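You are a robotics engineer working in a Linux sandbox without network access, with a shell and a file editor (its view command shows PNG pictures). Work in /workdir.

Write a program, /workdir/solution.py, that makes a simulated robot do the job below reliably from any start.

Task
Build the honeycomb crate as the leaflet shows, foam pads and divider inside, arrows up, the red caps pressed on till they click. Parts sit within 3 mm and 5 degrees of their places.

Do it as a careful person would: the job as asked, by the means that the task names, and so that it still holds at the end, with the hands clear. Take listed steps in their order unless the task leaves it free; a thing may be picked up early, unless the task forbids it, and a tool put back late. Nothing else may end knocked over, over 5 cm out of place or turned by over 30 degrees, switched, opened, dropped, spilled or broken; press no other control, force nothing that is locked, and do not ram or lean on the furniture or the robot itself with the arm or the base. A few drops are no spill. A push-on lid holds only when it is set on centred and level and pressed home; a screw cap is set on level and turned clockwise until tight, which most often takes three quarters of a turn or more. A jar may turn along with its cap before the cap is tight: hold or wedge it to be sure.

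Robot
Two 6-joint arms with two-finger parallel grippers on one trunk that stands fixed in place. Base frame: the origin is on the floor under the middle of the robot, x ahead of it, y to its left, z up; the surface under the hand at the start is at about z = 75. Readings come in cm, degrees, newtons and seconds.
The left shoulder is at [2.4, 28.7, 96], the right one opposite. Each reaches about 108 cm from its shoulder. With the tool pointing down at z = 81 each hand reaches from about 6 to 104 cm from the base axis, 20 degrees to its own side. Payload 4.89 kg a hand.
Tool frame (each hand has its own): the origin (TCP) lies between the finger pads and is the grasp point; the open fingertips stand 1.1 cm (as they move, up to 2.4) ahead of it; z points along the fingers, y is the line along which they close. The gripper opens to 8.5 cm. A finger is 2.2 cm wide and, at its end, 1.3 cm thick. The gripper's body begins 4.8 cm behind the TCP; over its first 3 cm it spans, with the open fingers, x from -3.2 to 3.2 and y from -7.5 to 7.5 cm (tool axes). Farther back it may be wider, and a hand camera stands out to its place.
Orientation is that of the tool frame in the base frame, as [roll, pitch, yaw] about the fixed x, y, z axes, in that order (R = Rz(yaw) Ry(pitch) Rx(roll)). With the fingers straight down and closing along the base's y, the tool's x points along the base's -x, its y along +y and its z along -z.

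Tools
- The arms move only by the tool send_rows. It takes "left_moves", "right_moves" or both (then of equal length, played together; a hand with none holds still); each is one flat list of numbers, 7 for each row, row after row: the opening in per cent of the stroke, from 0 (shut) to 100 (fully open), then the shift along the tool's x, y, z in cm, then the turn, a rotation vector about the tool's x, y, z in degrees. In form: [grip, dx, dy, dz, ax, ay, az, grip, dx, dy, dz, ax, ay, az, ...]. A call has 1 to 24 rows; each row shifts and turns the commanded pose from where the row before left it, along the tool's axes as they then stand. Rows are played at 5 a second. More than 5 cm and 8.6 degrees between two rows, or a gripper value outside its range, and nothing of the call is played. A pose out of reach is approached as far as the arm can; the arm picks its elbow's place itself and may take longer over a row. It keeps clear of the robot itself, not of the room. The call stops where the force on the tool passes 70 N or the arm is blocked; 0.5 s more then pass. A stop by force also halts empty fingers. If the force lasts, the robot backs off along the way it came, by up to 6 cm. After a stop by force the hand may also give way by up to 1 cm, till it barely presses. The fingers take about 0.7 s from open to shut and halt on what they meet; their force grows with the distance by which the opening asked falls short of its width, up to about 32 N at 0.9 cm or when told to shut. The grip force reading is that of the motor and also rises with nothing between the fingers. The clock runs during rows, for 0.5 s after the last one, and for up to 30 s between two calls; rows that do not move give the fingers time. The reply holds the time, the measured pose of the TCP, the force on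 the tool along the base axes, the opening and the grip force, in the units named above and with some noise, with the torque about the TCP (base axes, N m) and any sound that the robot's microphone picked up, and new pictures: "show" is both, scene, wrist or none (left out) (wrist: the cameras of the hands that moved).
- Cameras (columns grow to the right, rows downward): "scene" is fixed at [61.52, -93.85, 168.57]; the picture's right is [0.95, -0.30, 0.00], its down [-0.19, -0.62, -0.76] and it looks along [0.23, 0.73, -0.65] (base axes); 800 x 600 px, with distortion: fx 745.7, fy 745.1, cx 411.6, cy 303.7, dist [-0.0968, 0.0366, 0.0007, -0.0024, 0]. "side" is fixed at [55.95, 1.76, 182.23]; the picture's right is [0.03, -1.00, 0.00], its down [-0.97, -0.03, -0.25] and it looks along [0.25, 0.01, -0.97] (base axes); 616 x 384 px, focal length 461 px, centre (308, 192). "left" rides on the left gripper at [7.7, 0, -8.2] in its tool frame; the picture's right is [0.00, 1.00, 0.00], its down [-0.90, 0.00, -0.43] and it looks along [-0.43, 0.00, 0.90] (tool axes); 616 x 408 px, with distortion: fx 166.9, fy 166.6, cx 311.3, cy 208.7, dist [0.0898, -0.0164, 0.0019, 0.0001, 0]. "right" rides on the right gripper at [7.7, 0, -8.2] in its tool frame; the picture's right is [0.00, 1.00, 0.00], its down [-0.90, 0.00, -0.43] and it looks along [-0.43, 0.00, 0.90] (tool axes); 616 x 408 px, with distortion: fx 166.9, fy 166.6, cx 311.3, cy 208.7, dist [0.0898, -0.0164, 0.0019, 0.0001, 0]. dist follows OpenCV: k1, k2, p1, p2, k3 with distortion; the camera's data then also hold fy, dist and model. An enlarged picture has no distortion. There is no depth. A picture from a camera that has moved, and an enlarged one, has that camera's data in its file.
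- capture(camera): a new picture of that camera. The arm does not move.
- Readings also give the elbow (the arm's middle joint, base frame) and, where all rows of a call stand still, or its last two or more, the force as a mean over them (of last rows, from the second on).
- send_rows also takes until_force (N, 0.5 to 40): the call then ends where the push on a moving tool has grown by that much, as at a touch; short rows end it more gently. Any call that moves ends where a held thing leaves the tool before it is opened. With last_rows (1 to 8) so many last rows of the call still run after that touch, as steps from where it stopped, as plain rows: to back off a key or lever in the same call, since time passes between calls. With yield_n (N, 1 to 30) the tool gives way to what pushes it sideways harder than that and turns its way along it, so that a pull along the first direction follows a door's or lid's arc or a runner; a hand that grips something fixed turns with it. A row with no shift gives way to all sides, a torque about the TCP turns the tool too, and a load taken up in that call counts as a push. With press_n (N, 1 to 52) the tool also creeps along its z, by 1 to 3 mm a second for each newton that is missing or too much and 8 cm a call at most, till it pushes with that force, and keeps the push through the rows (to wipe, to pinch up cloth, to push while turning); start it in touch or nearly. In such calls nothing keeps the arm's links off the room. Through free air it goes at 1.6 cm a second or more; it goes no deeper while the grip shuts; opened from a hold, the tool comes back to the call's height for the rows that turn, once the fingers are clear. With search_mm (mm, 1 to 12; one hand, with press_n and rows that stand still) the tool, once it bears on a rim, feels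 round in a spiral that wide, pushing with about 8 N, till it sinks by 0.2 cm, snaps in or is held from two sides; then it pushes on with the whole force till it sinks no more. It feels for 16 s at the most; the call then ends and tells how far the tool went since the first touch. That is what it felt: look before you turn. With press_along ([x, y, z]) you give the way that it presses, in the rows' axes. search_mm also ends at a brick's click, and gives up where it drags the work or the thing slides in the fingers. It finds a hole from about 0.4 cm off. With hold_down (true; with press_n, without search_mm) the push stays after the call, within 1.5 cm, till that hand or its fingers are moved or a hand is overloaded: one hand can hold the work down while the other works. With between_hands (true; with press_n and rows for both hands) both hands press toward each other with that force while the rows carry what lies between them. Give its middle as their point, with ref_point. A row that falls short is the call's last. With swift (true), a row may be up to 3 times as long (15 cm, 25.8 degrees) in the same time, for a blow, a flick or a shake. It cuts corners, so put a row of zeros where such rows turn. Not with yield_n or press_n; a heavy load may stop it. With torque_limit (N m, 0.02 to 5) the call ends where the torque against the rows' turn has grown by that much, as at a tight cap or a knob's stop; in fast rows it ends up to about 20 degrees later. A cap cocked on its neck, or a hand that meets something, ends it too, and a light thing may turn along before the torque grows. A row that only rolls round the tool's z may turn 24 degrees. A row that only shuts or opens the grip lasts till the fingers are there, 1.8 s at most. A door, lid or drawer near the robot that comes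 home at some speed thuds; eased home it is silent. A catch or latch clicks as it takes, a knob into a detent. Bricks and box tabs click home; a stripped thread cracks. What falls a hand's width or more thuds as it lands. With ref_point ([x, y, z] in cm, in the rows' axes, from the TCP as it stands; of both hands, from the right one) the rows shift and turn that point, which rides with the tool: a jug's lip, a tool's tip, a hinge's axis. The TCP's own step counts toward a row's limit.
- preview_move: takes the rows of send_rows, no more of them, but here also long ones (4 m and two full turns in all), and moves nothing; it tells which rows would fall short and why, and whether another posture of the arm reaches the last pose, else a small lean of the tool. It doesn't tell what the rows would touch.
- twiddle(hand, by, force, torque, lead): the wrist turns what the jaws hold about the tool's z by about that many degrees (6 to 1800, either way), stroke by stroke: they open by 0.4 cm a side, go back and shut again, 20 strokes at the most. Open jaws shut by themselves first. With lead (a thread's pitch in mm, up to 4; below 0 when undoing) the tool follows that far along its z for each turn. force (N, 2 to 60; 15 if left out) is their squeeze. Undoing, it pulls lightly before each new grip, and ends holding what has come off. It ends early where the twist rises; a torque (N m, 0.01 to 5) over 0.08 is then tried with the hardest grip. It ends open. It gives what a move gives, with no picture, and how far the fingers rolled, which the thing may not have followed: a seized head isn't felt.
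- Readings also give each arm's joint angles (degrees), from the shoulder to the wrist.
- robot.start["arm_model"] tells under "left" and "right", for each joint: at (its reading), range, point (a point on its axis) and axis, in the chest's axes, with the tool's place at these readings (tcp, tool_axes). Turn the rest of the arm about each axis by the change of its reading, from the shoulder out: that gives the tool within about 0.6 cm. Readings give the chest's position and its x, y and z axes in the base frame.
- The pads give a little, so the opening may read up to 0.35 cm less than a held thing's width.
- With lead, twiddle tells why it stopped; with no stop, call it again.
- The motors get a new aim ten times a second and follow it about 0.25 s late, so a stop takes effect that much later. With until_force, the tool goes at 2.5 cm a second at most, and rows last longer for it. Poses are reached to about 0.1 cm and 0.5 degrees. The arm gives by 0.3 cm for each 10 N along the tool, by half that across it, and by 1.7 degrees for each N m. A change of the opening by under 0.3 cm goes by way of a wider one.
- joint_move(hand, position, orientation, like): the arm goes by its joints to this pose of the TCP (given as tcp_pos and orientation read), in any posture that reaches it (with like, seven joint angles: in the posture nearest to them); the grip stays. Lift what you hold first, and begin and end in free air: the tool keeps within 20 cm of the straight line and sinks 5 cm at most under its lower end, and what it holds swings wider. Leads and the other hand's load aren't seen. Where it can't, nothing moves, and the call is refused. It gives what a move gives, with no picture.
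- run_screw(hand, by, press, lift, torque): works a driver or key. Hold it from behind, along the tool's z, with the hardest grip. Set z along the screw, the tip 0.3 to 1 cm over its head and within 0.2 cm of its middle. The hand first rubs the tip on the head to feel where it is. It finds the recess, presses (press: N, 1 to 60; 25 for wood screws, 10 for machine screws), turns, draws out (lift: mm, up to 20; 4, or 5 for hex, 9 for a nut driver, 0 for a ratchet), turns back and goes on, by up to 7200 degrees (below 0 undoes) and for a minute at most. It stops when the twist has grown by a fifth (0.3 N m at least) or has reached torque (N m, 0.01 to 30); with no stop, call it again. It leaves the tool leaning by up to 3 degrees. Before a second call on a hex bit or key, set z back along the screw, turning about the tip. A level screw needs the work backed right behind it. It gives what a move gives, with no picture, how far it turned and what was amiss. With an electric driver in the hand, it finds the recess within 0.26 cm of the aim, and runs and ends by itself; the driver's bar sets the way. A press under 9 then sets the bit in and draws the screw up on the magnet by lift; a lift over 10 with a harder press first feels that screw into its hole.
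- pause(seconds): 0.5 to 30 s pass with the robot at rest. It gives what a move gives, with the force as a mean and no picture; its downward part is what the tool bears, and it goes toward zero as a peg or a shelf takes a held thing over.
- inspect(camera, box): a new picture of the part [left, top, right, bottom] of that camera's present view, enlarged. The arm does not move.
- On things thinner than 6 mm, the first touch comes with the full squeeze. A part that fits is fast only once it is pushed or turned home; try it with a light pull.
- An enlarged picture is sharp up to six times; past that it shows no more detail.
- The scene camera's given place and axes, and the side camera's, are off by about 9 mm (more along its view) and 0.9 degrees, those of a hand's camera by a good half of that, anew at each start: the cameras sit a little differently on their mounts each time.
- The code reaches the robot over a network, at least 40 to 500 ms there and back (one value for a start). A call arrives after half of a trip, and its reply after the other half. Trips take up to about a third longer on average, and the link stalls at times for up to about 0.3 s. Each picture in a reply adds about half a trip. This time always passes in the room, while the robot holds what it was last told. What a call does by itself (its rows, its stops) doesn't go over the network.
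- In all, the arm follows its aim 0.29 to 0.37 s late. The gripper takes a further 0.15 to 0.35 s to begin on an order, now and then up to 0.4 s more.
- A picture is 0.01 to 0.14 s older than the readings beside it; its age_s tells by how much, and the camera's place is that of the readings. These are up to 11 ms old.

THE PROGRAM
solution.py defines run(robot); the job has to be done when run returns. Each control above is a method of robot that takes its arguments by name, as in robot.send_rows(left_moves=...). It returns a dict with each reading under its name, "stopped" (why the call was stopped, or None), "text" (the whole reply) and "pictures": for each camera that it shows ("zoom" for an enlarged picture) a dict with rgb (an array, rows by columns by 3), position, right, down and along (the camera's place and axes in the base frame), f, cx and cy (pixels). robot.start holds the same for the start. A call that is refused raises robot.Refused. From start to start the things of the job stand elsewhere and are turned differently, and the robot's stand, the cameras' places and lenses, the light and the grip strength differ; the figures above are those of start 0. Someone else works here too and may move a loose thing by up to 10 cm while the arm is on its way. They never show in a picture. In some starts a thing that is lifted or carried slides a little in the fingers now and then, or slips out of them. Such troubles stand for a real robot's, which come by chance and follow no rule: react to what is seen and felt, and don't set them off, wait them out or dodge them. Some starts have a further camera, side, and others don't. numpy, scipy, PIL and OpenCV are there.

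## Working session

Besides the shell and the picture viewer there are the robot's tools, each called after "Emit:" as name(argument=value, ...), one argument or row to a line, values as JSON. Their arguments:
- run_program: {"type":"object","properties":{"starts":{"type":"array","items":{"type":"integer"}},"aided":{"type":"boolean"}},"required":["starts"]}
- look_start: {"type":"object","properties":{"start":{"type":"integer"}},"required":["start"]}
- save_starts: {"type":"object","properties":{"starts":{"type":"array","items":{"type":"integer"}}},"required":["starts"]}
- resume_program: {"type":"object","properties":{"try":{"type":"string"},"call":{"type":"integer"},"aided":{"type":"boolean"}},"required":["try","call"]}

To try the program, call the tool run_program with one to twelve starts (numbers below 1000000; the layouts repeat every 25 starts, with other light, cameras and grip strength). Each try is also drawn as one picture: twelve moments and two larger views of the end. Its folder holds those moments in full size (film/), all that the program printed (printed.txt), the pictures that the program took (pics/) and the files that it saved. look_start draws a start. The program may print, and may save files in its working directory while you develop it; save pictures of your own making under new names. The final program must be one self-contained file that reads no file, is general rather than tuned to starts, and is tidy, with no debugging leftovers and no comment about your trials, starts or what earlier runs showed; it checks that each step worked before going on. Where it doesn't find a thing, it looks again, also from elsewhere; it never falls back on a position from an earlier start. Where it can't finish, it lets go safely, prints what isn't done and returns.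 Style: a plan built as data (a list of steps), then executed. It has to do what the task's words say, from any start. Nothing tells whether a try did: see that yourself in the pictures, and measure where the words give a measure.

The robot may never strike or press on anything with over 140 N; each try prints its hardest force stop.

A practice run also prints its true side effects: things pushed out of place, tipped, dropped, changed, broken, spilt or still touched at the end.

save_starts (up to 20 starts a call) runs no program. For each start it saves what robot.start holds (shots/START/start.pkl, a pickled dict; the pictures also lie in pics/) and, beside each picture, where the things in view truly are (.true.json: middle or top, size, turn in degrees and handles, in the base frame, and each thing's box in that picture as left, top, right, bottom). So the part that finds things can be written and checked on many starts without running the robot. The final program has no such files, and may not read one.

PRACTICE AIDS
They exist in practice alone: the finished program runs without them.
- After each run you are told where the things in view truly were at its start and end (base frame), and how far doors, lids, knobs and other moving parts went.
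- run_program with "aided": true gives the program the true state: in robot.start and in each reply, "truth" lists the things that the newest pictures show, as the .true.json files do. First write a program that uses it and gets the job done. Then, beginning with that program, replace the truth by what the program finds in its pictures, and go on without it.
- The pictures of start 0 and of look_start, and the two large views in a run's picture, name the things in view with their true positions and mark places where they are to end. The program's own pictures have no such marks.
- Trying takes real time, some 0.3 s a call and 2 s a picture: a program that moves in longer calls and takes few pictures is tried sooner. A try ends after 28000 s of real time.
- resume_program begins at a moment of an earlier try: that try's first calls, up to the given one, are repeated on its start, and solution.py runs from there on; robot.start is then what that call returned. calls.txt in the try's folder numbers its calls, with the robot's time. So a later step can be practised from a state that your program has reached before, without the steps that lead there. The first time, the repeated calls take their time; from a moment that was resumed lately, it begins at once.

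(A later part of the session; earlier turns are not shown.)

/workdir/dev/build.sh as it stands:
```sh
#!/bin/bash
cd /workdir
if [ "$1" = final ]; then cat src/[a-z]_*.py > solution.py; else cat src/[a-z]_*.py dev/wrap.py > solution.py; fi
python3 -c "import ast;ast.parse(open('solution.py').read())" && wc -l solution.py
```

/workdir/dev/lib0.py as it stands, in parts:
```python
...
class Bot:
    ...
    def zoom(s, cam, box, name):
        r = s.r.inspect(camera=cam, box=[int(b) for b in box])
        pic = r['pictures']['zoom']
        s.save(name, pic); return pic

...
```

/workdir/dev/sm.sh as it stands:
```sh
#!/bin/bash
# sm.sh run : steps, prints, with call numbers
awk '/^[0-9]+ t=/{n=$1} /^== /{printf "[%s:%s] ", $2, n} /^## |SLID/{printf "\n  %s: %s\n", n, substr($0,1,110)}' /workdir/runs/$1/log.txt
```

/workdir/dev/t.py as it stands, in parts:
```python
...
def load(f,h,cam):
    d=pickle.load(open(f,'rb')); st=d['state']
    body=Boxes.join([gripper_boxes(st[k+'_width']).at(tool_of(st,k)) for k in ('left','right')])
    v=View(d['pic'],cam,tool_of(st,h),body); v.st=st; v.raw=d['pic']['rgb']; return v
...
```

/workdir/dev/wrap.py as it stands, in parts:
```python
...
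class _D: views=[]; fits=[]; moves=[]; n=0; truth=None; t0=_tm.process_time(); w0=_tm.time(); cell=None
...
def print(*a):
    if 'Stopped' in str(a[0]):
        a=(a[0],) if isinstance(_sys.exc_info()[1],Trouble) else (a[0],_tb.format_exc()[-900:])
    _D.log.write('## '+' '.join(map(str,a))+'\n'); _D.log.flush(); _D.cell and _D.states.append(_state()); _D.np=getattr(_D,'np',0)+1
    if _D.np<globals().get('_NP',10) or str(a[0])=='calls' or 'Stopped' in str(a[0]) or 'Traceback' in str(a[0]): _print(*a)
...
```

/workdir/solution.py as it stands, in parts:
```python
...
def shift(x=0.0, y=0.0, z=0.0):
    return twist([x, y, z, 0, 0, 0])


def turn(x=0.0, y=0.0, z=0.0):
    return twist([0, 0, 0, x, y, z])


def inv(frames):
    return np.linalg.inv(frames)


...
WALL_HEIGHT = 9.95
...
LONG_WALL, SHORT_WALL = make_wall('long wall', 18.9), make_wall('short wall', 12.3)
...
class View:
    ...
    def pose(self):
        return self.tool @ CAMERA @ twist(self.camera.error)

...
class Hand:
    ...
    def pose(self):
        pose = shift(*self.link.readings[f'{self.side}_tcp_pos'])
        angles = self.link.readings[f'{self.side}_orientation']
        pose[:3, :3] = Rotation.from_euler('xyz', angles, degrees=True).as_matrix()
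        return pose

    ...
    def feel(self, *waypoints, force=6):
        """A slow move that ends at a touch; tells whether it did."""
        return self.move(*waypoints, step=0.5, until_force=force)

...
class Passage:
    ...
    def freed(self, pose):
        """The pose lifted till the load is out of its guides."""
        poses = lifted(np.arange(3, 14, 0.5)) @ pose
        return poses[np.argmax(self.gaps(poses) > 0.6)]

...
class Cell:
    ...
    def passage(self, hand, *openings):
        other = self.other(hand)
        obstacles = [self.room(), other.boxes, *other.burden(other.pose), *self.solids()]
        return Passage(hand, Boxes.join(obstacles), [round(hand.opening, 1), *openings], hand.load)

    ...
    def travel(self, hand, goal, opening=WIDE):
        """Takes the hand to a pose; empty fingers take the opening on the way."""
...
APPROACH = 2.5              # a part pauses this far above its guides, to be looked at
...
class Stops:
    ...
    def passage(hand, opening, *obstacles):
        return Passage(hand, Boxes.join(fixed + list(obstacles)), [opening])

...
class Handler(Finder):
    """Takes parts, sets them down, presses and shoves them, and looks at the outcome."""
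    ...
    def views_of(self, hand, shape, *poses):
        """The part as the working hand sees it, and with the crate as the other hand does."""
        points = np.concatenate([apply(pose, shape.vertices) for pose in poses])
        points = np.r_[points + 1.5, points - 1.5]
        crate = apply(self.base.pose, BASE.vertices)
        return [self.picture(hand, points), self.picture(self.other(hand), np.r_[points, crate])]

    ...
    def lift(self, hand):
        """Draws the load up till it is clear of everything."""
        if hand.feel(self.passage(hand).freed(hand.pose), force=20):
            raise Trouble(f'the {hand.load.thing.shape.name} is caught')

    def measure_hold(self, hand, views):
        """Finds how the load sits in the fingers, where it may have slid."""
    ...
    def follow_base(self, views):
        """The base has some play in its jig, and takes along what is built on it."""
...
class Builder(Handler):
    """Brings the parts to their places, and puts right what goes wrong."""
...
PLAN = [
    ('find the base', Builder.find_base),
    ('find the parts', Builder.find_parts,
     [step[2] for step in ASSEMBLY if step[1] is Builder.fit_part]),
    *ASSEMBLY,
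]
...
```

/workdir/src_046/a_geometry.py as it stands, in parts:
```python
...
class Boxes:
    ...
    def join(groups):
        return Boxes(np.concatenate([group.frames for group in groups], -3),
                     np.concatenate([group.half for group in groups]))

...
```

```bash
cd /workdir; dev/build.sh; grep -n "truth" dev/wrap.py | head; cat dev/lg.sh; sed -n 75,205p src/d_hands.py | grep -n "def feel" -A32
```

```text
2717 solution.py
5:class _D: views=[]; fits=[]; moves=[]; n=0; truth=None; t0=_tm.process_time(); w0=_tm.time(); cell=None
14:            if name=='inspect': _D.truth=out.get('truth')
25:    _vi(self,picture,camera,tool,body); self.id=len(_D.views); self.truth=_D.truth
26:    _D.views.append(dict(pic={k:v for k,v in picture.items() if k!='rgb'},tool=tool,body=(body.frames,body.half),balance=camera.balance,error=camera.error.copy(),truth=_D.truth,call=_D.n,side=[h.side for h in _D.cell.hands if h.camera is camera][0]))
36:        t=v.truth or []; t=t['things'] if isinstance(t,dict) else t
67:      readings={k:v for k,v in c.link.readings.items() if k not in ('pictures','truth')})
#!/bin/bash
# lg.sh run from to : condensed log between call numbers
awk -v a=$2 -v b=$3 '/^[0-9]+ t=/{n=$1} n>=a && n<=b' /workdir/runs/$1/log.txt | sed -E 's/ t=[0-9.]+//; s/rows=/r/; s/ F=/ /; s/ +/ /g; s/, /,/g; s/stopped in row ([0-9]+) \([a-z]+ hand\): /STOP\1 /; s/ fit / /; s/ v\[[0-9,]*\]//; s/left/L/; s/right/R/; s/ [po]=/ /g' | cut -c1-${4:-135}
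93:    def feel(self, *waypoints, force=6):
94-        """A slow move that ends at a touch; tells whether it did."""
95-        return self.move(*waypoints, step=0.5, until_force=force)
96-
97-    def settle(self, goal, point=(0, 0, 0)):
98-        """Creeps on till the given point of the tool is where the goal puts it."""
99-        for _ in range(5):
100-            error = apply(goal, point) - apply(self.pose, point)
101-            if (np.abs(error) < (0.07, 0.07, 0.12)).all():
102-                break
103-            nudged = goal.copy()
104-            nudged[:3, 3] = self.pose[:3, 3] + error
105-            if self.feel(nudged):
106-                break
107-
108-    def set_grip(self, opening):
109-        self.grip = opening
110-        self.play([self.aim])
111-
112-    def picture(self, points, body):
113-        """An enlarged view of the points, or of all that the camera sees if there are none."""
114-        size = np.array(self.lens['rgb'].shape[1::-1])
115-        low, high = np.zeros(2), size
116-        local = apply(inv(self.pose @ CAMERA @ twist(self.camera.error)), points)
117-        local = local[local[:, 2] > 1]
118-        if len(local):
119-            slopes = (local[:, :2] / local[:, 2:]).clip(-2, 2)
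120-            squared = (slopes ** 2).sum(1, keepdims=True).clip(max=4)
121-            k1, k2 = self.lens['dist'][:2]
122-            pixels = slopes * (1 + k1 * squared + k2 * squared ** 2) * self.lens['f']
123-            pixels += self.lens['cx'], self.lens['cy']
124-            least = size / size[0] * NARROWEST * self.lens['f'] / local[:, 2].mean()
125-            span = np.minimum(np.maximum(np.ptp(pixels, axis=0) + 12, least), size)
```

Emit:
run_program(
  starts=[389021,501223,278920,623415],
  aided=true,
)

```text
start 389021: the program ran to its end; ended at 1080 s after 566 calls; force stops 0; side effects: none; picture: runs/051_start389021/film.png
truly, at the start (base frame, cm): corner post middle [90.5, -16.0, 82.1], turned -90.0 degrees; corner post middle [90.5, -20.0, 82.1], turned 0.0 degrees; corner post middle [89.5, -25.0, 82.1], turned 90.0 degrees; corner post middle [89.5, -31.0, 82.1], turned 180.0 degrees; short wall middle [66.4, -24.5, 80.8], turned -90.0 degrees; short wall middle [69.7, -24.5, 80.8], turned -90.0 degrees; white divider middle [73.0, -24.5, 80.0], turned -90.0 degrees; long wall middle [76.3, -24.5, 80.8], turned -90.0 degrees; long wall middle [79.6, -24.5, 80.8], turned -90.0 degrees; foam pad middle [89.7, 35.8, 76.0], turned -94.0 degrees; foam pad middle [98.2, 33.2, 76.0], turned -89.0 degrees; crate lid middle [75.1, 38.1, 77.2], turned -87.0 degrees; corner cap middle [92.7, 19.4, 75.9], turned -9.0 degrees; corner cap middle [92.4, 8.9, 75.9], turned 23.0 degrees; corner cap middle [92.7, 2.6, 75.9], turned -21.0 degrees; corner cap middle [91.3, -7.9, 75.9], turned 25.0 degrees
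truly, at the end (base frame, cm): corner post middle [81.7, 14.0, 86.6], turned 178.0 degrees; corner post middle [68.4, -5.9, 86.6], turned 0.0 degrees; corner post middle [81.7, -5.9, 86.6], turned 92.0 degrees; corner post middle [68.5, 14.1, 86.6], turned -90.0 degrees; short wall middle [75.1, -6.4, 85.3], turned 180.0 degrees; short wall middle [75.1, 14.6, 85.3], turned 180.0 degrees; white divider middle [75.1, 4.2, 84.5], turned -90.0 degrees; long wall middle [67.9, 4.1, 85.3], turned -90.0 degrees; long wall middle [82.2, 4.1, 85.3], turned -90.0 degrees; foam pad middle [78.8, 4.1, 81.3], turned -90.0 degrees; foam pad middle [71.4, 4.1, 81.3], turned -90.0 degrees; crate lid middle [75.1, 4.1, 92.5], turned -90.0 degrees; corner cap middle [67.9, 14.6, 92.7], turned -21.0 degrees; corner cap middle [82.3, 14.6, 92.7], turned 8.0 degrees; corner cap middle [67.9, -6.4, 92.7], turned 34.0 degrees; corner cap middle [82.3, -6.4, 92.7], turned 41.0 degrees
The crate is built.
calls 566 pictures 145 cpu 104 clock 1079.7 wall 697 threads 2

start 501223: the program ran to its end; ended at 1158 s after 605 calls; force stops 0; side effects: none; picture: runs/051_start501223/film.png
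truly, at the start (base frame, cm): corner post middle [90.5, -16.0, 82.1], turned -90.0 degrees; corner post middle [90.5, -20.0, 82.1], turned 0.0 degrees; corner post middle [89.5, -25.0, 82.1], turned 90.0 degrees; corner post middle [89.5, -31.0, 82.1], turned 180.0 degrees; short wall middle [66.4, -24.5, 80.8], turned -90.0 degrees; short wall middle [69.7, -24.5, 80.8], turned -90.0 degrees; white divider middle [73.0, -24.5, 80.0], turned -90.0 degrees; long wall middle [76.3, -24.5, 80.8], turned -90.0 degrees; long wall middle [79.6, -24.5, 80.8], turned -90.0 degrees; foam pad middle [86.8, 30.4, 76.0], turned -87.0 degrees; foam pad middle [95.9, 32.0, 76.0], turned -79.0 degrees; crate lid middle [73.2, 34.3, 77.2], turned -90.0 degrees; corner cap middle [89.8, 16.2, 75.9], turned -13.0 degrees; corner cap middle [91.3, 9.3, 75.9], turned 8.0 degrees; corner cap middle [91.6, 3.3, 75.9], turned -19.0 degrees; corner cap middle [97.0, -4.0, 75.9], turned -33.0 degrees
truly, at the end (base frame, cm): corner post middle [81.8, -5.9, 86.6], turned 89.0 degrees; corner post middle [68.5, -5.8, 86.6], turned 0.0 degrees; corner post middle [81.8, 14.0, 86.6], turned -179.0 degrees; corner post middle [68.5, 14.0, 86.6], turned -90.0 degrees; short wall middle [75.1, -6.4, 85.3], turned 0.0 degrees; short wall middle [75.1, 14.6, 85.3], turned 0.0 degrees; white divider middle [75.1, 4.1, 84.5], turned -90.0 degrees; long wall middle [67.9, 4.1, 85.3], turned -90.0 degrees; long wall middle [82.3, 4.1, 85.3], turned -90.0 degrees; foam pad middle [78.9, 4.0, 81.3], turned -90.0 degrees; foam pad middle [71.5, 4.1, 81.3], turned -90.0 degrees; crate lid middle [75.2, 4.0, 92.5], turned -90.0 degrees; corner cap middle [82.3, -6.5, 92.7], turned -28.0 degrees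; corner cap middle [68.0, 14.6, 92.7], turned -8.0 degrees; corner cap middle [67.9, -6.4, 92.7], turned 34.0 degrees; corner cap middle [82.4, 14.6, 92.7], turned -3.0 degrees
  #510 left [83.8, 21.13, 96.34] [ 0.1 -0.5 -0.1] stopped in row 11 (left hand): the held thing left the tool; the comma ['heard: thud']
the cap slipped out of the fingers; trying again
The crate is built.
calls 605 pictures 151 cpu 126 clock 1158.4 wall 748 threads 2

start 278920: the program ran to its end; ended at 1330 s after 569 calls; force stops 0; side effects: none; picture: runs/051_start278920/film.png
truly, at the start (base frame, cm): corner post middle [90.5, -16.0, 82.1], turned -90.0 degrees; corner post middle [90.5, -20.0, 82.1], turned 0.0 degrees; corner post middle [89.5, -25.0, 82.1], turned 90.0 degrees; corner post middle [89.5, -31.0, 82.1], turned 180.0 degrees; short wall middle [66.4, -24.5, 80.8], turned -90.0 degrees; short wall middle [69.7, -24.5, 80.8], turned -90.0 degrees; white divider middle [73.0, -24.5, 80.0], turned -90.0 degrees; long wall middle [76.3, -24.5, 80.8], turned -90.0 degrees; long wall middle [79.6, -24.5, 80.8], turned -90.0 degrees; foam pad middle [90.7, 32.6, 76.0], turned -90.0 degrees; foam pad middle [97.8, 33.4, 76.0], turned -93.0 degrees; crate lid middle [74.8, 34.5, 77.2], turned -85.0 degrees; corner cap middle [90.8, 13.3, 75.9], turned 9.0 degrees; corner cap middle [91.3, 6.2, 75.9], turned -26.0 degrees; corner cap middle [95.3, 0.5, 75.9], turned 11.0 degrees; corner cap middle [92.6, -7.9, 75.9], turned 38.0 degrees
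truly, at the end (base frame, cm): corner post middle [81.7, 13.9, 86.6], turned 180.0 degrees; corner post middle [68.4, -6.0, 86.6], turned 0.0 degrees; corner post middle [81.7, -6.0, 86.6], turned 91.0 degrees; corner post middle [68.5, 13.9, 86.6], turned -90.0 degrees; short wall middle [75.1, -6.5, 85.3], turned 0.0 degrees; short wall middle [75.1, 14.5, 85.3], turned -180.0 degrees; white divider middle [75.1, 3.9, 84.5], turned -90.0 degrees; long wall middle [67.9, 4.0, 85.3], turned -90.0 degrees; long wall middle [82.2, 4.0, 85.3], turned -90.0 degrees; foam pad middle [78.8, 4.1, 81.3], turned -90.0 degrees; foam pad middle [71.3, 4.0, 81.3], turned -90.0 degrees; crate lid middle [75.1, 3.9, 92.5], turned -90.0 degrees; corner cap middle [67.9, 14.4, 92.7], turned 3.0 degrees; corner cap middle [82.3, 14.5, 92.7], turned -39.0 degrees; corner cap middle [67.9, -6.6, 92.7], turned 64.0 degrees; corner cap middle [82.3, -6.5, 92.7], turned 148.0 degrees
  #175 left [94.19, 22.28, 80.81] [ 0.8 -0.2  0. ] stopped in row 15 (left hand): the held thing left the tool; the comma []
the cap slipped out of the fingers; trying again
The crate is built.
calls 569 pictures 146 cpu 122 clock 1329.4 wall 803 threads 2

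start 623415: the program ran to its end; ended at 1185 s after 611 calls; force stops 0; side effects: none; picture: runs/051_start623415/film.png
truly, at the start (base frame, cm): corner post middle [90.5, -16.0, 82.1], turned -90.0 degrees; corner post middle [90.5, -20.0, 82.1], turned 0.0 degrees; corner post middle [89.5, -25.0, 82.1], turned 90.0 degrees; corner post middle [89.5, -31.0, 82.1], turned 180.0 degrees; short wall middle [66.4, -24.5, 80.8], turned -90.0 degrees; short wall middle [69.7, -24.5, 80.8], turned -90.0 degrees; white divider middle [73.0, -24.5, 80.0], turned -90.0 degrees; long wall middle [76.3, -24.5, 80.8], turned -90.0 degrees; long wall middle [79.6, -24.5, 80.8], turned -90.0 degrees; foam pad middle [89.3, 28.2, 76.0], turned -87.0 degrees; foam pad middle [96.6, 29.1, 76.0], turned -91.0 degrees; crate lid middle [73.7, 36.8, 77.2], turned -82.0 degrees; corner cap middle [94.3, 16.3, 75.9], turned -9.0 degrees; corner cap middle [90.8, 11.2, 75.9], turned 4.0 degrees; corner cap middle [90.0, -0.6, 75.9], turned 0.0 degrees; corner cap middle [96.8, -0.3, 75.9], turned 33.0 degrees
truly, at the end (base frame, cm): corner post middle [81.8, 14.1, 86.6], turned 180.0 degrees; corner post middle [68.4, -5.9, 86.6], turned -1.0 degrees; corner post middle [81.7, -5.9, 86.6], turned 90.0 degrees; corner post middle [68.5, 14.0, 86.6], turned -90.0 degrees; short wall middle [75.1, -6.4, 85.3], turned 0.0 degrees; short wall middle [75.1, 14.6, 85.3], turned 0.0 degrees; white divider middle [75.1, 4.2, 84.5], turned -90.0 degrees; long wall middle [67.9, 4.1, 85.3], turned -90.0 degrees; long wall middle [82.3, 4.1, 85.3], turned -90.0 degrees; foam pad middle [78.8, 4.0, 81.3], turned -90.0 degrees; foam pad middle [71.4, 4.1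, 81.3], turned -90.0 degrees; crate lid middle [75.1, 4.0, 92.5], turned -90.0 degrees; corner cap middle [67.9, 14.6, 92.7], turned -20.0 degrees; corner cap middle [82.3, 14.6, 92.7], turned -10.0 degrees; corner cap middle [82.3, -6.4, 92.7], turned -12.0 degrees; corner cap middle [67.9, -6.4, 92.7], turned 44.0 degrees
the post is not where it was; trying again
The crate is built.
calls 611 pictures 149 cpu 108 clock 1184.5 wall 742 threads 2
```

```bash
cd /workdir; cp dev/final_047.py solution.py; ls runs/050_start389021/pics | tail -8; ls runs/050_start389021/pics | wc -l; cat runs/050_start389021/printed.txt; python3 - <<'E'
import json,glob
for s in ('389021','501223'):
    print(s)
    for f in sorted(glob.glob(f'/workdir/runs/050_start{s}/pics/*.json'))[-72:-18]:
        j=json.load(open(f)); print(f.split('/')[-1][:-5],[round(x) for x in j['position']],end='; ')
    print()
E
```

```text
698_zoom.json
698_zoom.png
700_zoom.json
700_zoom.png
702_zoom.json
702_zoom.png
705_zoom.json
705_zoom.png
326
the short wall is caught; trying again
The crate is built.
389021
376_zoom [82, 8, 105]; 377_zoom [48, 32, 115]; 381_zoom [76, -32, 98]; 390_zoom [68, -4, 111]; 391_zoom [48, 32, 115]; 407_zoom [68, -3, 103]; 408_zoom [48, 32, 115]; 412_zoom [67, 7, 108]; 414_zoom [82, 16, 106]; 417_zoom [67, -10, 111]; 421_zoom [70, -21, 100]; 434_zoom [78, 14, 112]; 435_zoom [48, 31, 115]; 466_zoom [73, -28, 99]; 467_zoom [48, 31, 115]; 479_zoom [73, -28, 100]; 480_zoom [48, 31, 115]; 490_zoom [73, -28, 100]; 491_zoom [48, 31, 115]; 497_zoom [73, -28, 100]; 498_zoom [48, 31, 115]; 501_zoom [67, -30, 102]; 503_zoom [63, -16, 100]; 505_zoom [77, -17, 102]; 508_zoom [69, -21, 116]; 511_zoom [75, -22, 105]; 514_zoom [79, -36, 102]; 516_zoom [65, -27, 104]; 519_zoom [67, 7, 108]; 521_zoom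 [82, 15, 106]; 524_zoom [67, -10, 111]; 529_zoom [66, -21, 100]; 541_zoom [78, 14, 112]; 542_zoom [48, 31, 115]; 558_zoom [78, 14, 104]; 559_zoom [48, 31, 115]; 563_zoom [73, -35, 98]; 573_zoom [65, -7, 110]; 574_zoom [48, 31, 115]; 589_zoom [65, -6, 103]; 590_zoom [48, 31, 115]; 593_zoom [67, 1, 108]; 596_zoom [82, 16, 106]; 598_zoom [65, 12, 106]; 601_zoom [75, 46, 92]; 607_zoom [75, 12, 108]; 608_zoom [48, -24, 115]; 616_zoom [75, 12, 107]; 617_zoom [48, -24, 115]; 620_zoom [90, 42, 89]; 627_zoom [68, 22, 106]; 628_zoom [48, -24, 115]; 634_zoom [68, 22, 105]; 635_zoom [48, -24, 115]; 
501223
430_zoom [82, 6, 105]; 431_zoom [48, 31, 115]; 435_zoom [76, -32, 98]; 443_zoom [68, -3, 111]; 444_zoom [48, 31, 115]; 459_zoom [68, -3, 103]; 460_zoom [48, 31, 115]; 463_zoom [67, 1, 108]; 467_zoom [82, 16, 106]; 469_zoom [65, 13, 106]; 473_zoom [70, -21, 100]; 483_zoom [78, 14, 112]; 484_zoom [48, 31, 115]; 502_zoom [79, 14, 112]; 503_zoom [48, 31, 115]; 533_zoom [76, -28, 99]; 534_zoom [48, 31, 115]; 541_zoom [76, -28, 100]; 542_zoom [48, 31, 115]; 544_zoom [73, -24, 103]; 546_zoom [74, -38, 100]; 550_zoom [83, -13, 100]; 552_zoom [70, -13, 99]; 555_zoom [77, -28, 105]; 558_zoom [79, -12, 102]; 560_zoom [63, -25, 102]; 563_zoom [67, 4, 108]; 565_zoom [82, 16, 106]; 567_zoom [67, 19, 103]; 572_zoom [66, -21, 100]; 582_zoom [78, 14, 112]; 583_zoom [48, 32, 115]; 598_zoom [79, 14, 107]; 599_zoom [48, 32, 115]; 607_zoom [78, 14, 104]; 608_zoom [48, 32, 115]; 611_zoom [76, -35, 98]; 621_zoom [65, -7, 110]; 622_zoom [48, 32, 115]; 636_zoom [65, -6, 103]; 637_zoom [48, 32, 115]; 641_zoom [67, 7, 108]; 643_zoom [82, 16, 106]; 647_zoom [67, -10, 111]; 650_zoom [73, 27, 92]; 659_zoom [75, -4, 108]; 660_zoom [48, -23, 115]; 670_zoom [75, -4, 107]; 671_zoom [48, -23, 115]; 675_zoom [80, 27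, 89]; 682_zoom [60, 15, 106]; 683_zoom [48, -23, 115]; 692_zoom [60, 14, 105]; 693_zoom [48, -23, 115]; 
```

```bash
cd /workdir; python3 - <<'E'
import cv2,numpy as np
def im(s,n):
    a=cv2.imread(f'runs/050_start{s}/pics/{n}_zoom.png'); k=min(400/a.shape[1],330/a.shape[0]); a=cv2.resize(a,None,fx=k,fy=k,interpolation=cv2.INTER_AREA)
    b=np.zeros((330,400,3),np.uint8); b[:a.shape[0],:a.shape[1]]=a; cv2.putText(b,f'{s} {n}',(4,18),0,0.6,(0,255,255),2); return b
rows=[[im(389021,n) for n in (434,435,466,467)],[im(501223,n) for n in (483,484,502,503)]]
cv2.imwrite('/tmp/a.png',np.vstack([np.hstack(r) for r in rows]))
E
sed -n 434,468p runs/050_start389021/calls.txt | awk '{printf "%s:%s ",$1,$2}'; echo; sed -n 483,535p runs/050_start501223/calls.txt | awk '{printf "%s:%s ",$1,$2}'
```

```text
434:838.7 435:841.3 436:842.6 437:843.8 438:844.7 439:846.1 440:847.2 441:848.6 442:850.5 443:852.4 444:852.5 445:852.7 446:855.1 447:856.4 448:858.0 449:859.3 450:862.1 451:862.2 452:862.4 453:864.9 454:868.5 455:868.6 456:872.7 457:872.8 458:876.9 459:877.0 460:881.0 461:881.2 462:884.2 463:888.4 464:888.6 465:894.3 466:898.4 467:898.6 468:903.2 
483:910.6 484:915.6 485:920.8 486:920.9 487:921.0 488:923.7 489:924.6 490:926.0 491:927.2 492:928.5 493:931.5 494:931.6 495:931.8 496:937.4 497:937.5 498:942.2 499:942.3 500:947.9 501:951.2 502:951.3 503:954.8 504:954.9 505:961.6 506:963.4 507:963.5 508:969.1 509:972.1 510:972.2 511:976.8 512:976.9 513:981.4 514:985.4 515:985.5 516:990.8 517:990.9 518:994.4 519:994.5 520:1002.2 521:1007.8 522:1009.3 523:1009.4 524:1010.6 525:1013.3 526:1014.2 527:1015.6 528:1017.5 529:1024.2 530:1029.7 531:1030.6 532:1035.2 533:1035.3 534:1035.4 535:1037.8 
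```

View /tmp/a.png

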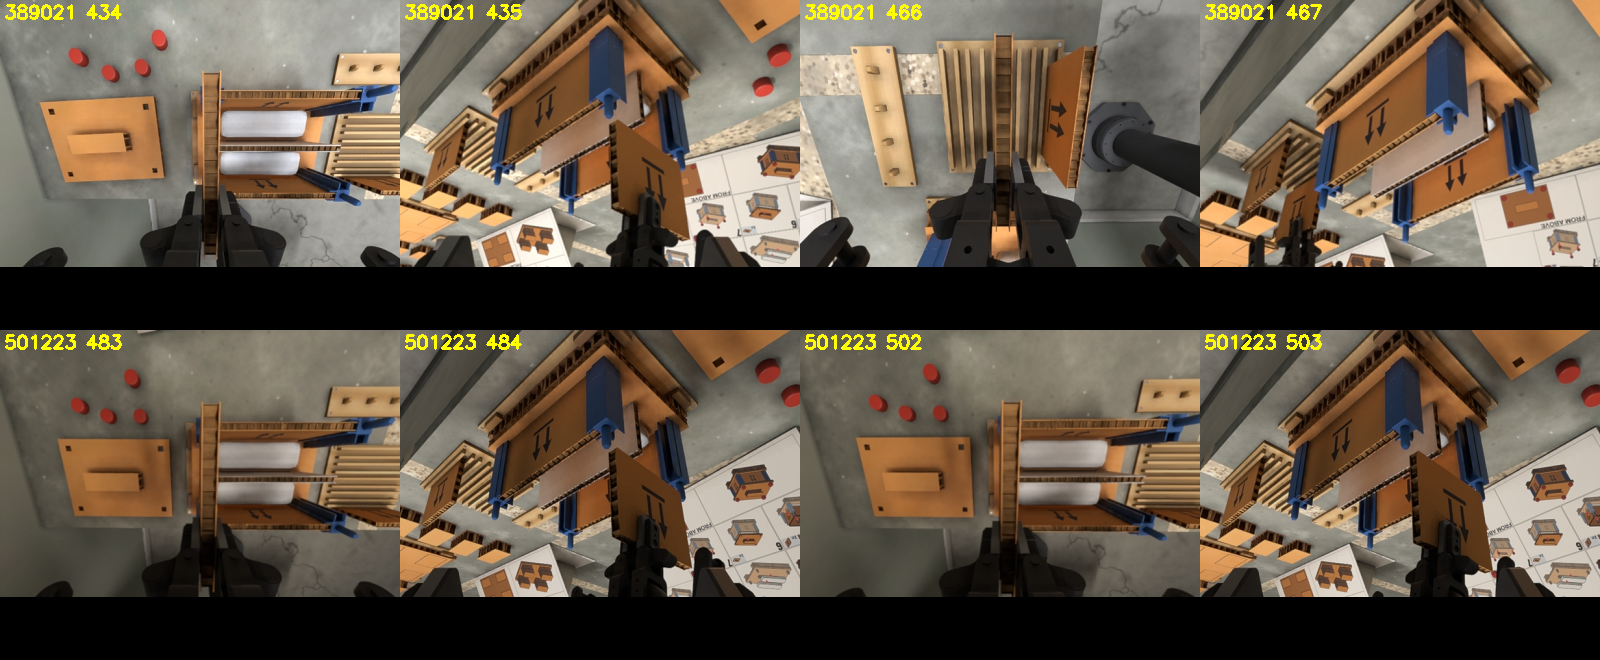

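```bash
cd /workdir; sed -n 433,466p runs/050_start389021/calls.txt | awk '{printf "%s:%s%s ",$1,$2,substr($4,1,1)}'; echo; dev/sm.sh 051_start389021; echo; python3 - <<'E'
import glob,re,collections
# number of calls and stops in the two short-wall steps of the logged runs
out=[]
for d in sorted(glob.glob('/workdir/runs/04[0134]_*')+glob.glob('/workdir/runs/051_*')):
    step=None; cnt=collections.defaultdict(list)
    for l in open(d+'/log.txt'):
        if l.startswith('== '): step=int(l.split()[1])
        elif step in (11,12,14,15): cnt[step].append(l)
    for s,ls in cnt.items():
        if any('DROP' in l or 'slipped' in l for l in ls): continue
        st=[l for l in ls if 'stopped' in l]
        if len(st)>=3 or any('caught' in l for l in ls): out.append((d.split('/')[-1],s,len(st),[l.split()[0] for l in st]))
for o in out: print(o)
E
```

```text
433:838.5i 434:838.7i 435:841.3s 436:842.6s 437:843.8s 438:844.7s 439:846.1s 440:847.2s 441:848.6s 442:850.5s 443:852.4s 444:852.5i 445:852.7i 446:855.1s 447:856.4s 448:858.0s 449:859.3s 450:862.1s 451:862.2i 452:862.4i 453:864.9s 454:868.5s 455:868.6i 456:872.7s 457:872.8i 458:876.9s 459:877.0i 460:881.0s 461:881.2i 462:884.2s 463:888.4s 464:888.6i 465:894.3s 466:898.4s 
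[0:] [1:32] [2:59] [3:80] [4:101] [5:192] [6:215] [7:237] [8:256] [9:275] [10:297] [11:306] [12:339] [13:367] [14:375] [15:404] [16:442] [17:452] [18:471] [19:493] [20:512] [21:531] [22:555] 
  562: ## The crate is built.

  566: ## calls 566 pictures 145 cpu 104 clock 1079.7 wall 697 threads 2

('040_start82', 11, 8, ['400', '401', '402', '403', '404', '405', '406', '416'])
('040_start85', 11, 3, ['581', '616', '655'])
('040_start90', 15, 15, ['699', '732', '769', '801', '838', '839', '869', '870', '905', '941', '978', '1011', '1045', '1081', '1116'])
('040_start91', 15, 5, ['518', '553', '589', '590', '623'])
('041_start101', 15, 3, ['523', '527', '537'])
('041_start103', 14, 3, ['370', '371', '384'])
('041_start95', 15, 3, ['451', '453', '461'])
('043_start120', 12, 21, ['379', '380', '411', '412', '443', '444', '474', '475', '508', '544', '577', '613', '647', '682', '683', '717', '750', '751', '786', '787', '820'])
('043_start122', 15, 6, ['747', '780', '781', '813', '814', 'stopped'])
('043_start126', 15, 10, ['659', '660', '693', '728', '762', '798', '837', '874', '908', 'stopped'])
('044_start128', 15, 7, ['797', '836', '867', '899', '900', '935', '1027'])
('044_start130', 15, 3, ['510', '546', '623'])
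('051_start389021', 15, 3, ['423', '427', '440'])
```

```bash
cd /workdir; python3 - <<'E'
import glob
for s,a,b in (('389021',434,467),('501223',483,534)):
    pics=[int(f.split('/')[-1].split('_')[0]) for f in sorted(glob.glob(f'runs/050_start{s}/pics/*zoom.png'))]
    calls=[l.split() for l in open(f'runs/050_start{s}/calls.txt') if l[0].isdigit()]
    ins=[i for i,c in enumerate(calls) if c[3]=='inspect']
    print(len(pics),len(ins))
    i,j=ins[pics.index(a)],ins[pics.index(b)]
    print(s,calls[i][0],' '.join(f"{float(calls[k][1])-float(calls[k-1][1]):.1f}{calls[k][3][0]}" for k in range(i,j+1)))
E
dev/lg.sh 051_start389021 383 404 150; echo; dev/lg.sh 051_start389021 413 441 150
```

```text
159 159
389021 390 0.2i 0.1i 2.5s 1.0s 1.1s 1.4s 0.9s 1.5s 1.4s 1.2s 1.3s 1.3s 0.9s 1.0s 1.0s 0.9s 1.0s 1.3s 1.2s 0.9s 1.0s 0.9s 1.0s 0.9s 1.2s 2.1s 2.0s 1.9s 4.4s 5.6s 2.7s 0.1i 0.2i
171 171
501223 437 0.1i 0.1i 2.4s 1.0s 1.1s 1.1s 1.0s 0.9s 1.4s 1.2s 0.9s 0.9s 1.7s 1.1s 0.9s 1.2s 2.3s 1.9s 2.6s 0.1i 0.2i 2.6s 0.9s 0.9s 1.0s 0.9s 0.9s 1.2s 1.1s 1.5s 1.3s 1.6s 0.9s 1.2s 0.9s 0.9s 1.0s 1.5s 1.1s 0.9s 1.0s 0.9s 0.9s 1.0s 1.1s 2.6s 2.0s 5.0s 5.2s 0.1i 0.1i
383 R r1 6 [69.67,-26.93,85.34] [-179.8,-10.3,90.6] w=1.96 [-0.8 -0.6 -0.7] 
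384 R r1 [69.67,-26.93,85.34] [-179.8,-10.3,90.6] w=1.0 [ 0.3 0.6 -0.3] 
385 R r6 20 [69.67,-26.9,88.41] [-179.8,-10.3,90.6] w=1.0 [ 0.6 -0.1 -1.1] 
386 R r24 [75.34,-14.49,104.38] [173.3,2.3,172.2] w=1.0 [ 0. 0.3 -0.2] 
387 R r24 [72.77,9.34,106.49] [-174.9,-5.7,-33.7] w=1.0 [-0.5 0.7 0.1] 
388 R r7 [72.28,14.55,106.91] [-179.6,-10.0,0.0] w=1.0 [0.4 0.7 0.7] 
389 R r10 10 [72.22,14.69,102.24] [-179.6,-10.0,0.0] w=1.0 [-0.3 0.2 -0.6] 
 fit210 base [75.04 4.15 80.28 0. 0. 89.93] e=0.98 c=0.83 
 fit211 short wall [74.58 14.73 92.69 0.16 0.56 -0.09] e=0.92 c=0.89 err [ 0.03 0.01 -0.04] tilt 0.6/0
 fit212 short wall [74.63 14.71 92.65 0.54 0.74 -0.09] e=0.88 c=0.89 err [ 0.1 -0.04 -0.08] tilt 0.9/0
 fit213 short wall [74.59 14.73 92.69 0.16 0.56 -0.09] e=0.91 c=0.89 err [ 0.03 0.01 -0.04] tilt 0.6/0
 hold short wall True 0.44 0.6 
392 R r4 6 [72.27,14.6,100.41] [-179.4,-14.4,-0.1] w=1.0 [ 0.4 -0.4 -1. ] 
393 R r2 6 [72.23,14.7,99.59] [-179.4,-14.4,-0.1] w=1.0 [-0.2 -0.3 -0.5] 
394 R r2 6 [71.68,14.62,99.59] [-179.4,-14.4,-0.1] w=1.0 [ 0.1 0.1 -0.3] 
395 R r2 6 [72.35,14.58,99.04] [-179.4,-10.3,0.4] w=1.0 [-0.2 0.6 -0.7] 
396 R r1 6 [72.64,14.71,98.83] [-179.5,-10.3,0.4] w=1.0 [ 0.1 -0.6 0.3] 
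397 R r1 6 [72.6,14.58,98.83] [-179.4,-10.3,0.4] w=1.0 [ 0.6 0.9 -0.2] 
398 R r3 6 [72.61,14.7,97.71] [-179.5,-10.3,0.4] w=1.0 [0.3 0.4 0.2] 
399 R r2 8 [72.48,14.64,97.03] [-179.5,-10.3,0.4] w=1.0 [-0.6 -0.5 0.5] 
400 R r7 8 [72.59,14.6,93.83] [-179.5,-10.3,0.4] w=1.0 [-0.1 -0.8 -0.5] 
401 R r6 8 [72.6,14.58,91.06] [-179.5,-10.3,0.4] w=1.0 [-0.6 -0.4 0. ] 
402 R r4 8 [72.56,14.66,89.82] [-179.7,-10.4,0.3] w=1.0 [-0.2 -1.5 6.1] 
403 R r1 [72.56,14.66,89.83] [-179.7,-10.4,0.3] w=1.98 [-0.1 -0.5 0.3] 
404 R r10 10 [72.64,14.59,94.46] [-179.3,-10.1,0.2] w=1.98 [ 0.6 0.4 -0.1] 
 fit214 short wall [75.06 14.68 80.28 0. 0. 0. ] e=0.82 c=0.86 err [ 0.06 -0.02 -0.04] tilt 0.0/0
 fit215 short wall [75.06 14.74 80.28 0.36 -0.32 0.04] e=0.85 c=0.86 err [ 0.03 0. -0.05] tilt 0.5/0
 fit216 short wall [75.06 14.74 80.28 0.36 -0.33 0.04] e=0.85 c=0.86 err [ 0.03 0. -0.05] tilt 0.5/0
== 15 slide in a short wall

413 R r1 [66.42,-26.64,85.38] [179.7,0.2,-89.6] w=1.0 [-0.6 -0.7 0.1] 
414 R r6 20 [66.41,-26.7,88.4] [179.4,0.6,-89.6] w=1.0 [-0.7 0. -1.6] 
415 R r24 [73.26,-9.69,106.58] [179.4,-0.5,-166.0] w=1.0 [ 0.2 -0.5 0. ] 
416 R r4 [72.66,-6.56,106.97] [179.8,-0.4,-179.9] w=1.0 [-0.8 -1.1 0.1] 
417 R r10 10 [72.63,-6.2,102.29] [179.8,-0.4,-179.9] w=1.0 [0.4 0.2 1. ] 
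 fit219 base [75.03 4.15 80.28 0. 0. 89.92] e=0.97 c=0.71 
 fit220 short wall [74.67 -6.24 92.65 -0.06 0.61 -0.26] e=0.94 c=0.84 err [ 0.02 -0.03 -0.07] tilt 0.6/1
 fit221 short wall [74.65 -6.21 92.66 0.12 0.62 -0.27] e=0.95 c=0.87 err [ 0.01 -0.02 -0.07] tilt 0.6/1
 fit222 short wall [74.66 -6.21 92.66 0.12 0.62 -0.27] e=0.95 c=0.87 err [ 0.01 -0.02 -0.07] tilt 0.6/1
 hold short wall True 0.30 0.4 
420 R r4 6 [72.55,-6.33,100.48] [179.7,4.3,-179.5] w=1.0 [-0.1 -0.6 0.2] 
421 R r2 6 [72.53,-6.23,99.7] [179.7,4.2,-179.4] w=1.0 [ 0.6 1.1 -0.3] 
422 R r2 6 [72.04,-6.39,99.65] [179.7,4.2,-179.4] w=1.0 [ 0.6 -0.2 0.2] 
423 R r2 6 [72.24,-6.37,99.56] [179.6,2.5,-179.4] w=1.0 [-0.4 -0.2 1.9] STOP2 the force on the tool changed by as much as was asked; the commanded pos
424 R r1 6 [71.94,-6.11,99.56] [-179.6,3.9,-179.8] w=1.0 [ 0.9 -2. 0.2] 
425 R r1 6 [71.95,-6.0,99.69] [-179.5,3.9,-179.7] w=1.0 [ 0.5 -3.1 -0.8] 
426 R r1 6 [72.0,-5.95,99.7] [-179.4,3.8,-179.7] w=1.0 [-0.5 -3.3 1.2] 
427 R r2 6 [72.34,-5.94,99.64] [-179.7,2.0,-179.5] w=1.0 [ 0.1 -1.9 0.2] STOP2 the force on the tool changed by as much as was asked; the commanded po
428 R r2 6 [71.85,-6.51,99.58] [179.8,4.1,179.9] w=1.0 [0.8 1. 0. ] 
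429 R r1 6 [71.97,-6.66,99.71] [179.8,4.1,179.9] w=1.0 [ 0. -0.5 -0.5] 
430 R r2 6 [72.68,-6.66,99.25] [179.4,-0.2,179.9] w=1.0 [ 0.3 0. -0.7] 
431 R r1 6 [72.88,-6.55,98.78] [179.4,-0.2,179.9] w=1.0 [0.3 0.2 0.3] 
432 R r1 6 [72.98,-6.74,99.03] [179.4,-0.2,179.9] w=1.0 [-0.6 -0.6 0.2] 
433 R r1 6 [72.93,-6.63,98.92] [179.4,-0.2,179.9] w=1.0 [ 0.1 -0.5 -0.7] 
434 R r3 6 [72.94,-6.64,97.65] [179.4,-0.1,179.9] w=1.0 [0.2 0.3 0.5] 
 fit223 short wall [75.01 -6.61 88.02 0.37 0.34 -0.48] e=0.88 c=0.83 err [ 0.04 -0.04 -0.11] tilt 0.5/1
 fit224 short wall [75.01 -6.61 88.02 0.38 0.33 -0.47] e=0.88 c=0.83 err [ 0.04 -0.04 -0.11] tilt 0.5/1
 fit225 short wall [75.01 -6.61 88.02 0.37 0.34 -0.47] e=0.88 c=0.83 err [ 0.04 -0.04 -0.11] tilt 0.5/1
 hold short wall True 0.03 0.2 
437 R r2 8 [72.94,-6.64,96.95] [179.4,-0.2,179.9] w=1.0 [-0.1 -0.3 -0.2] 
438 R r7 8 [72.79,-6.67,93.9] [179.3,0.0,179.9] w=1.0 [1.4 0.3 0.8] 
439 R r6 8 [72.92,-6.61,91.01] [179.4,-0.2,179.9] w=1.0 [ 1.1 -0.1 0. ] 
440 R r4 8 [72.88,-6.56,89.89] [179.4,0.2,179.9] w=1.0 [0.3 0.1 1.6] STOP4 the force on the tool changed by as much as was asked; the commanded pose n
441 R r1 [72.88,-6.56,89.89] [179.4,0.2,179.9] w=1.97 [0. 0.4 0. ] 
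```

```bash
cd /workdir; sed -n 1,101p dev/wrap.py | cut -c1-220 | sed -n 6,24p; sed -n 52,101p dev/wrap.py | cut -c1-200; sed -n 76,92p src/d_hands.py; sed -n 140,205p src/d_hands.py; sed -n 38,46p src/f_cell.py
```

```text
def _show(T): return np.r_[T[:3,3],Rotation.from_matrix(T[:3,:3]).as_euler('xyz',degrees=True)]
class _Robot:
    def __init__(s,r): s.r=r; s.start=r.start; s.Refused=r.Refused
    def __getattr__(s,name):
        def call(**kw):
            if _tm.time()-_D.w0>globals().get('_WALL',2100): raise RuntimeError('out of time')
            out=getattr(s.r,name)(**kw); _D.n+=1
            if name=='send_rows': _D.moves.append((kw,{k:out[k] for k in out if k.endswith(('tcp_pos','orientation','ft_force','width','stopped'))}))
            if name=='inspect': _D.truth=out.get('truth')
            if name=='send_rows':
                h='left' if 'left_moves' in kw else 'right'
                heard=[l for l in out['text'].split('\n') if l.startswith('heard')]
                F=np.array(out[h+'_ft_force']); heard+=[l[l.find('can:'):] for l in out['text'].split('\n') if 'as far as the arm can' in l]
                _D.log.write(f"{_D.n} t={out['clock']} {h} rows={len(kw[h+'_moves'])//7} {kw.get('until_force','')} p={out[h+'_tcp_pos']} o={out[h+'_orientation']} w={out[h+'_width']} F={F} {out['stopped'] or ''} {heard 
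                if (heard and 'snap' not in str(heard)) or (out['stopped'] and 'until_force' not in kw) or np.linalg.norm(F)>20: print(f'  #{_D.n}',h,out[h+'_tcp_pos'],F,(out['stopped'] or '')[:70],heard)
            return out
        return call
_vi=View.__init__
def _view_init(self,picture,camera,tool,body):
    self.quiet=1; fs=_md(self,seeds,spread,count); self.quiet=0
    for f in fs[:2]:
        if f is fs[0] or f.good: _rec(self,'discover',f,spread=spread)
    return fs
Matcher.fit=_m_fit; Matcher.discover=_m_disc
_mh=Handler.measure_hold
def _mh2(self,hand,views):
    h=hand.load.hold; r=_mh(self,hand,views); d=difference(h,hand.load.hold); _D.log.write(f'   hold {hand.load.thing.shape.name} {r} {d[0]:.2f} {d[1]:.1f} {"SLID" if d[0]>.9 or d[1]>4 else ""}\n'); r
Handler.measure_hold=_mh2
_SN={s.name:s for s in (BASE,POST,LID,PAD,CAP,*BOARDS)}
def _state():
    c=_D.cell
    return dict(call=_D.n,step=_D.step,cams={h.side:(h.camera.error.copy(),h.camera.balance) for h in c.hands},base=c.base.pose.copy() if c.base else None,bench=c.bench,
      things=[(t.shape.name,t.pose.copy(),t.home.copy(),t.state) for t in c.things],extra=[{k:v for k,v in vars(t).items() if k not in('shape','pose','home','state')} for t in c.things],fixtures=[(b.f
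      hands={h.side:(h.grip,h.aim.copy(),h.load and (c.things.index(h.load.thing),h.load.hold.copy(),h.load.width,h.load.release)) for h in c.hands},
      readings={k:v for k,v in c.link.readings.items() if k not in ('pictures','truth')})
def _restore(c,s):
    for h in c.hands: h.camera.error,h.camera.balance=s['cams'][h.side]
    c.base=Thing(BASE,s['base'],s['base'],'built'); c.bench=s['base'][2,3]-DECK_HEIGHT
    c.things=[Thing(_SN[n],p,hm,st) for n,p,hm,st in s['things']]
    for t,e in zip(c.things,s.get('extra',[])): vars(t).update(e)
    hs=[t.pose for t in c.things]
    for t in c.things: t.pose=t.home
    c.fixtures=[]; c.add_fixtures()
    for t,p in zip(c.things,hs): t.pose=p
    for h in c.hands:
        if 'hands' in s:
            h.grip,h.aim,ld=s['hands'][h.side]; h.load=ld and Load(c.things[ld[0]],*ld[1:])
_D.states=[]; _D.step=0
def _stepped(k,title,action):
    def go(*a):
        _D.step=k; _D.states.append(_state()); _D.log.write(f'== {k} {title}\n'); return action(*a)
    return go
PLAN[:]=[(s[0],_stepped(k,s[0],s[1]),*s[2:]) for k,s in enumerate(PLAN)]
_print=print
import warnings as _wn, sys as _sys; _wn.filterwarnings('ignore',message='Gimbal')
def print(*a):
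    if 'Stopped' in str(a[0]):
        a=(a[0],) if isinstance(_sys.exc_info()[1],Trouble) else (a[0],_tb.format_exc()[-900:])
    _D.log.write('## '+' '.join(map(str,a))+'\n'); _D.log.flush(); _D.cell and _D.states.append(_state()); _D.np=getattr(_D,'np',0)+1
    if _D.np<globals().get('_NP',10) or str(a[0])=='calls' or 'Stopped' in str(a[0]) or 'Traceback' in str(a[0]): _print(*a)
_run=run
def run(robot):
    _D.log=open('log.txt','w')
    try: globals().get('_script',_run)(_Robot(robot))
    except Exception: print(_tb.format_exc()[-1500:])
    finally:
        c=_D.cell
        _pk.dump(dict(states=_D.states,moves=_D.moves,views=_D.views,fits=_D.fits,cams={h.side:(h.camera.error,h.camera.balance) for h in c.hands},base=c.base.pose if c.base else None,things=[(t.shape
        return self.link.readings[f'{self.side}_width']

    @property
    def force(self):
        return np.array(self.link.readings[f'{self.side}_ft_force'])

    def knuckles(self, poses):
        """The frames where the first two wrist axes cross: x along the second, y the first."""
        wrist = poses[:, :3, 3] - self.length * poses[:, :3, 2]
        x, y, _ = (wrist - self.shoulder).T
        bearing = np.arctan2(y, x) - np.arcsin(self.offset / np.maximum(np.hypot(x, y), 20))
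        across = np.c_[-np.sin(bearing), np.cos(bearing), 0 * x]
        out = unit(np.cross(poses[:, :3, 2], across))
        frames = np.tile(np.eye(4), (len(poses), 1, 1))
        frames[:, :3] = np.stack([out, across, np.cross(out, across), wrist - self.wrist * out], 2)
        return frames

        """The boxes of the load, if there is one, with the tool at the pose."""
        return [self.load.thing.shape.solids.at(pose @ self.load.hold)] if self.load else []

    def play(self, poses, **guards):
        """Goes through the poses; tells whether it fell short. Notices a load that is lost."""
        grip = min(100, 100 * self.grip / WIDE)
        rows = [[grip, *change[:3, 3], *rotation_vector(change)]
                for change in inv([self.aim, *poses[:-1]]) @ poses]
        stopped = self.link.play(self.side, rows, **guards)
        short = bool(stopped) or np.greater(difference(self.pose, poses[-1]), (1.2, 2.5)).any()
        self.aim = self.pose if short else poses[-1].copy()
        if self.load and (self.opening < 0.6 * self.load.width or 'left the' in (stopped or '')):
            thing = self.load.thing
            thing.state, thing.pose, self.load = 'lost', self.pose @ self.load.hold, None
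            raise Trouble(f'the {thing.shape.name} slipped out of the fingers')
        return short

    def move(self, *waypoints, step=3.0, **guards):
        """Goes straight from waypoint to waypoint; tells whether the move was cut short."""
        self.aim[:3, 3] = self.pose[:3, 3]
        poses = [self.aim]
        for waypoint in waypoints:
            poses += [*between(poses[-1], waypoint, step, 7.0), waypoint]
        poses = poses[1:-1] if guards else poses[1:] + poses[-1:]
        return any(self.play(poses[first:first + ROWS], **guards)
                   for first in range(0, len(poses), ROWS))

    def feel(self, *waypoints, force=6):
        """A slow move that ends at a touch; tells whether it did."""
        return self.move(*waypoints, step=0.5, until_force=force)

    def settle(self, goal, point=(0, 0, 0)):
        """Creeps on till the given point of the tool is where the goal puts it."""
        for _ in range(5):
            error = apply(goal, point) - apply(self.pose, point)
            if (np.abs(error) < (0.07, 0.07, 0.12)).all():
                break
            nudged = goal.copy()
            nudged[:3, 3] = self.pose[:3, 3] + error
            if self.feel(nudged):
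                break

    def set_grip(self, opening):
        self.grip = opening
        self.play([self.aim])

    def picture(self, points, body):
        """An enlarged view of the points, or of all that the camera sees if there are none."""
        size = np.array(self.lens['rgb'].shape[1::-1])
        low, high = np.zeros(2), size
        local = apply(inv(self.pose @ CAMERA @ twist(self.camera.error)), points)
        local = local[local[:, 2] > 1]
        if len(local):
            slopes = (local[:, :2] / local[:, 2:]).clip(-2, 2)
            squared = (slopes ** 2).sum(1, keepdims=True).clip(max=4)
            k1, k2 = self.lens['dist'][:2]
            pixels = slopes * (1 + k1 * squared + k2 * squared ** 2) * self.lens['f']
            pixels += self.lens['cx'], self.lens['cy']
            least = size / size[0] * NARROWEST * self.lens['f'] / local[:, 2].mean()
            span = np.minimum(np.maximum(np.ptp(pixels, axis=0) + 12, least), size)
            low = ((pixels.min(0) + pixels.max(0) - span) / 2).clip(0, size - span)
            high = low + span
        reply = self.link.robot.inspect(camera=self.side, box=[int(v) for v in (*low, *high)])
        return View(reply['pictures']['zoom'], self.camera, self.pose, body)


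    def freed(self, pose):
        """The pose lifted till the load is out of its guides."""
        poses = lifted(np.arange(3, 14, 0.5)) @ pose
        return poses[np.argmax(self.gaps(poses) > 0.6)]

    def column(self, pose):
        """Poses above one, drawn back where reach runs out, to which the way is straight."""
        heights = np.arange(0, 30, 1.5)
        poses = lifted(heights) @ pose
```

```bash
cd /workdir; cat > dev/wallstress.py <<'E'

# ---- practice harness: feels each short wall into its channels many times, with aiming errors
_WALL=2400; _NP=6; _R={}
_lower0=Handler.lower
def _lower(self,hand,goal,entry,floor):
    r=_R.setdefault('r',np.random.default_rng(int(abs(self.link.robot.start['left_tcp_pos'][0]*1000+self.link.robot.start['right_tcp_pos'][1]*77777))))
    s=hand.load.thing.shape
    if s in _SHAPES and entry==WALL_HEIGHT and _R.get(_D.step) is None:
        _R[_D.step]=1
        for k in range(_REPS):
            e=r.normal(0,1,3)*(0.10,0.10,0.4)
            n0=_D.n
            ok=_lower0(self,hand,goal@shift(e[0],e[1])@turn(z=e[2]),entry,7.0); n1=_D.n
            caught=hand.feel(self.passage(hand).freed(hand.pose),force=20)
            _D.log.write(f'@@ {_D.step} {n0} {n1} err {e[0]:+.2f} {e[1]:+.2f} {e[2]:+.1f} ok {ok} caught {caught}\n')
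            if caught: self.lift(hand)
            hold=hand.load.hold
            self.travel(hand,shift(z=entry+APPROACH)@goal@inv(hold))
            views=self.views_of(hand,s,hand.pose@hold)
            change=self.follow_base(views); goal[:]=change@goal
            self.measure_hold(hand,views)
    return _lower0(self,hand,goal,entry,floor)
Handler.lower=_lower
_SHAPES=(SHORT_WALL,); _REPS=9
def _script(robot):
    b=Builder(robot)
    for title,action,*args in PLAN:
        if 'lid' in title: break
        if 'caps' in title: continue
        action(b,*args)
E
dev/build.sh; cat dev/wallstress.py >> solution.py; python3 -c "import solution"
```

```text
2717 solution.py
```

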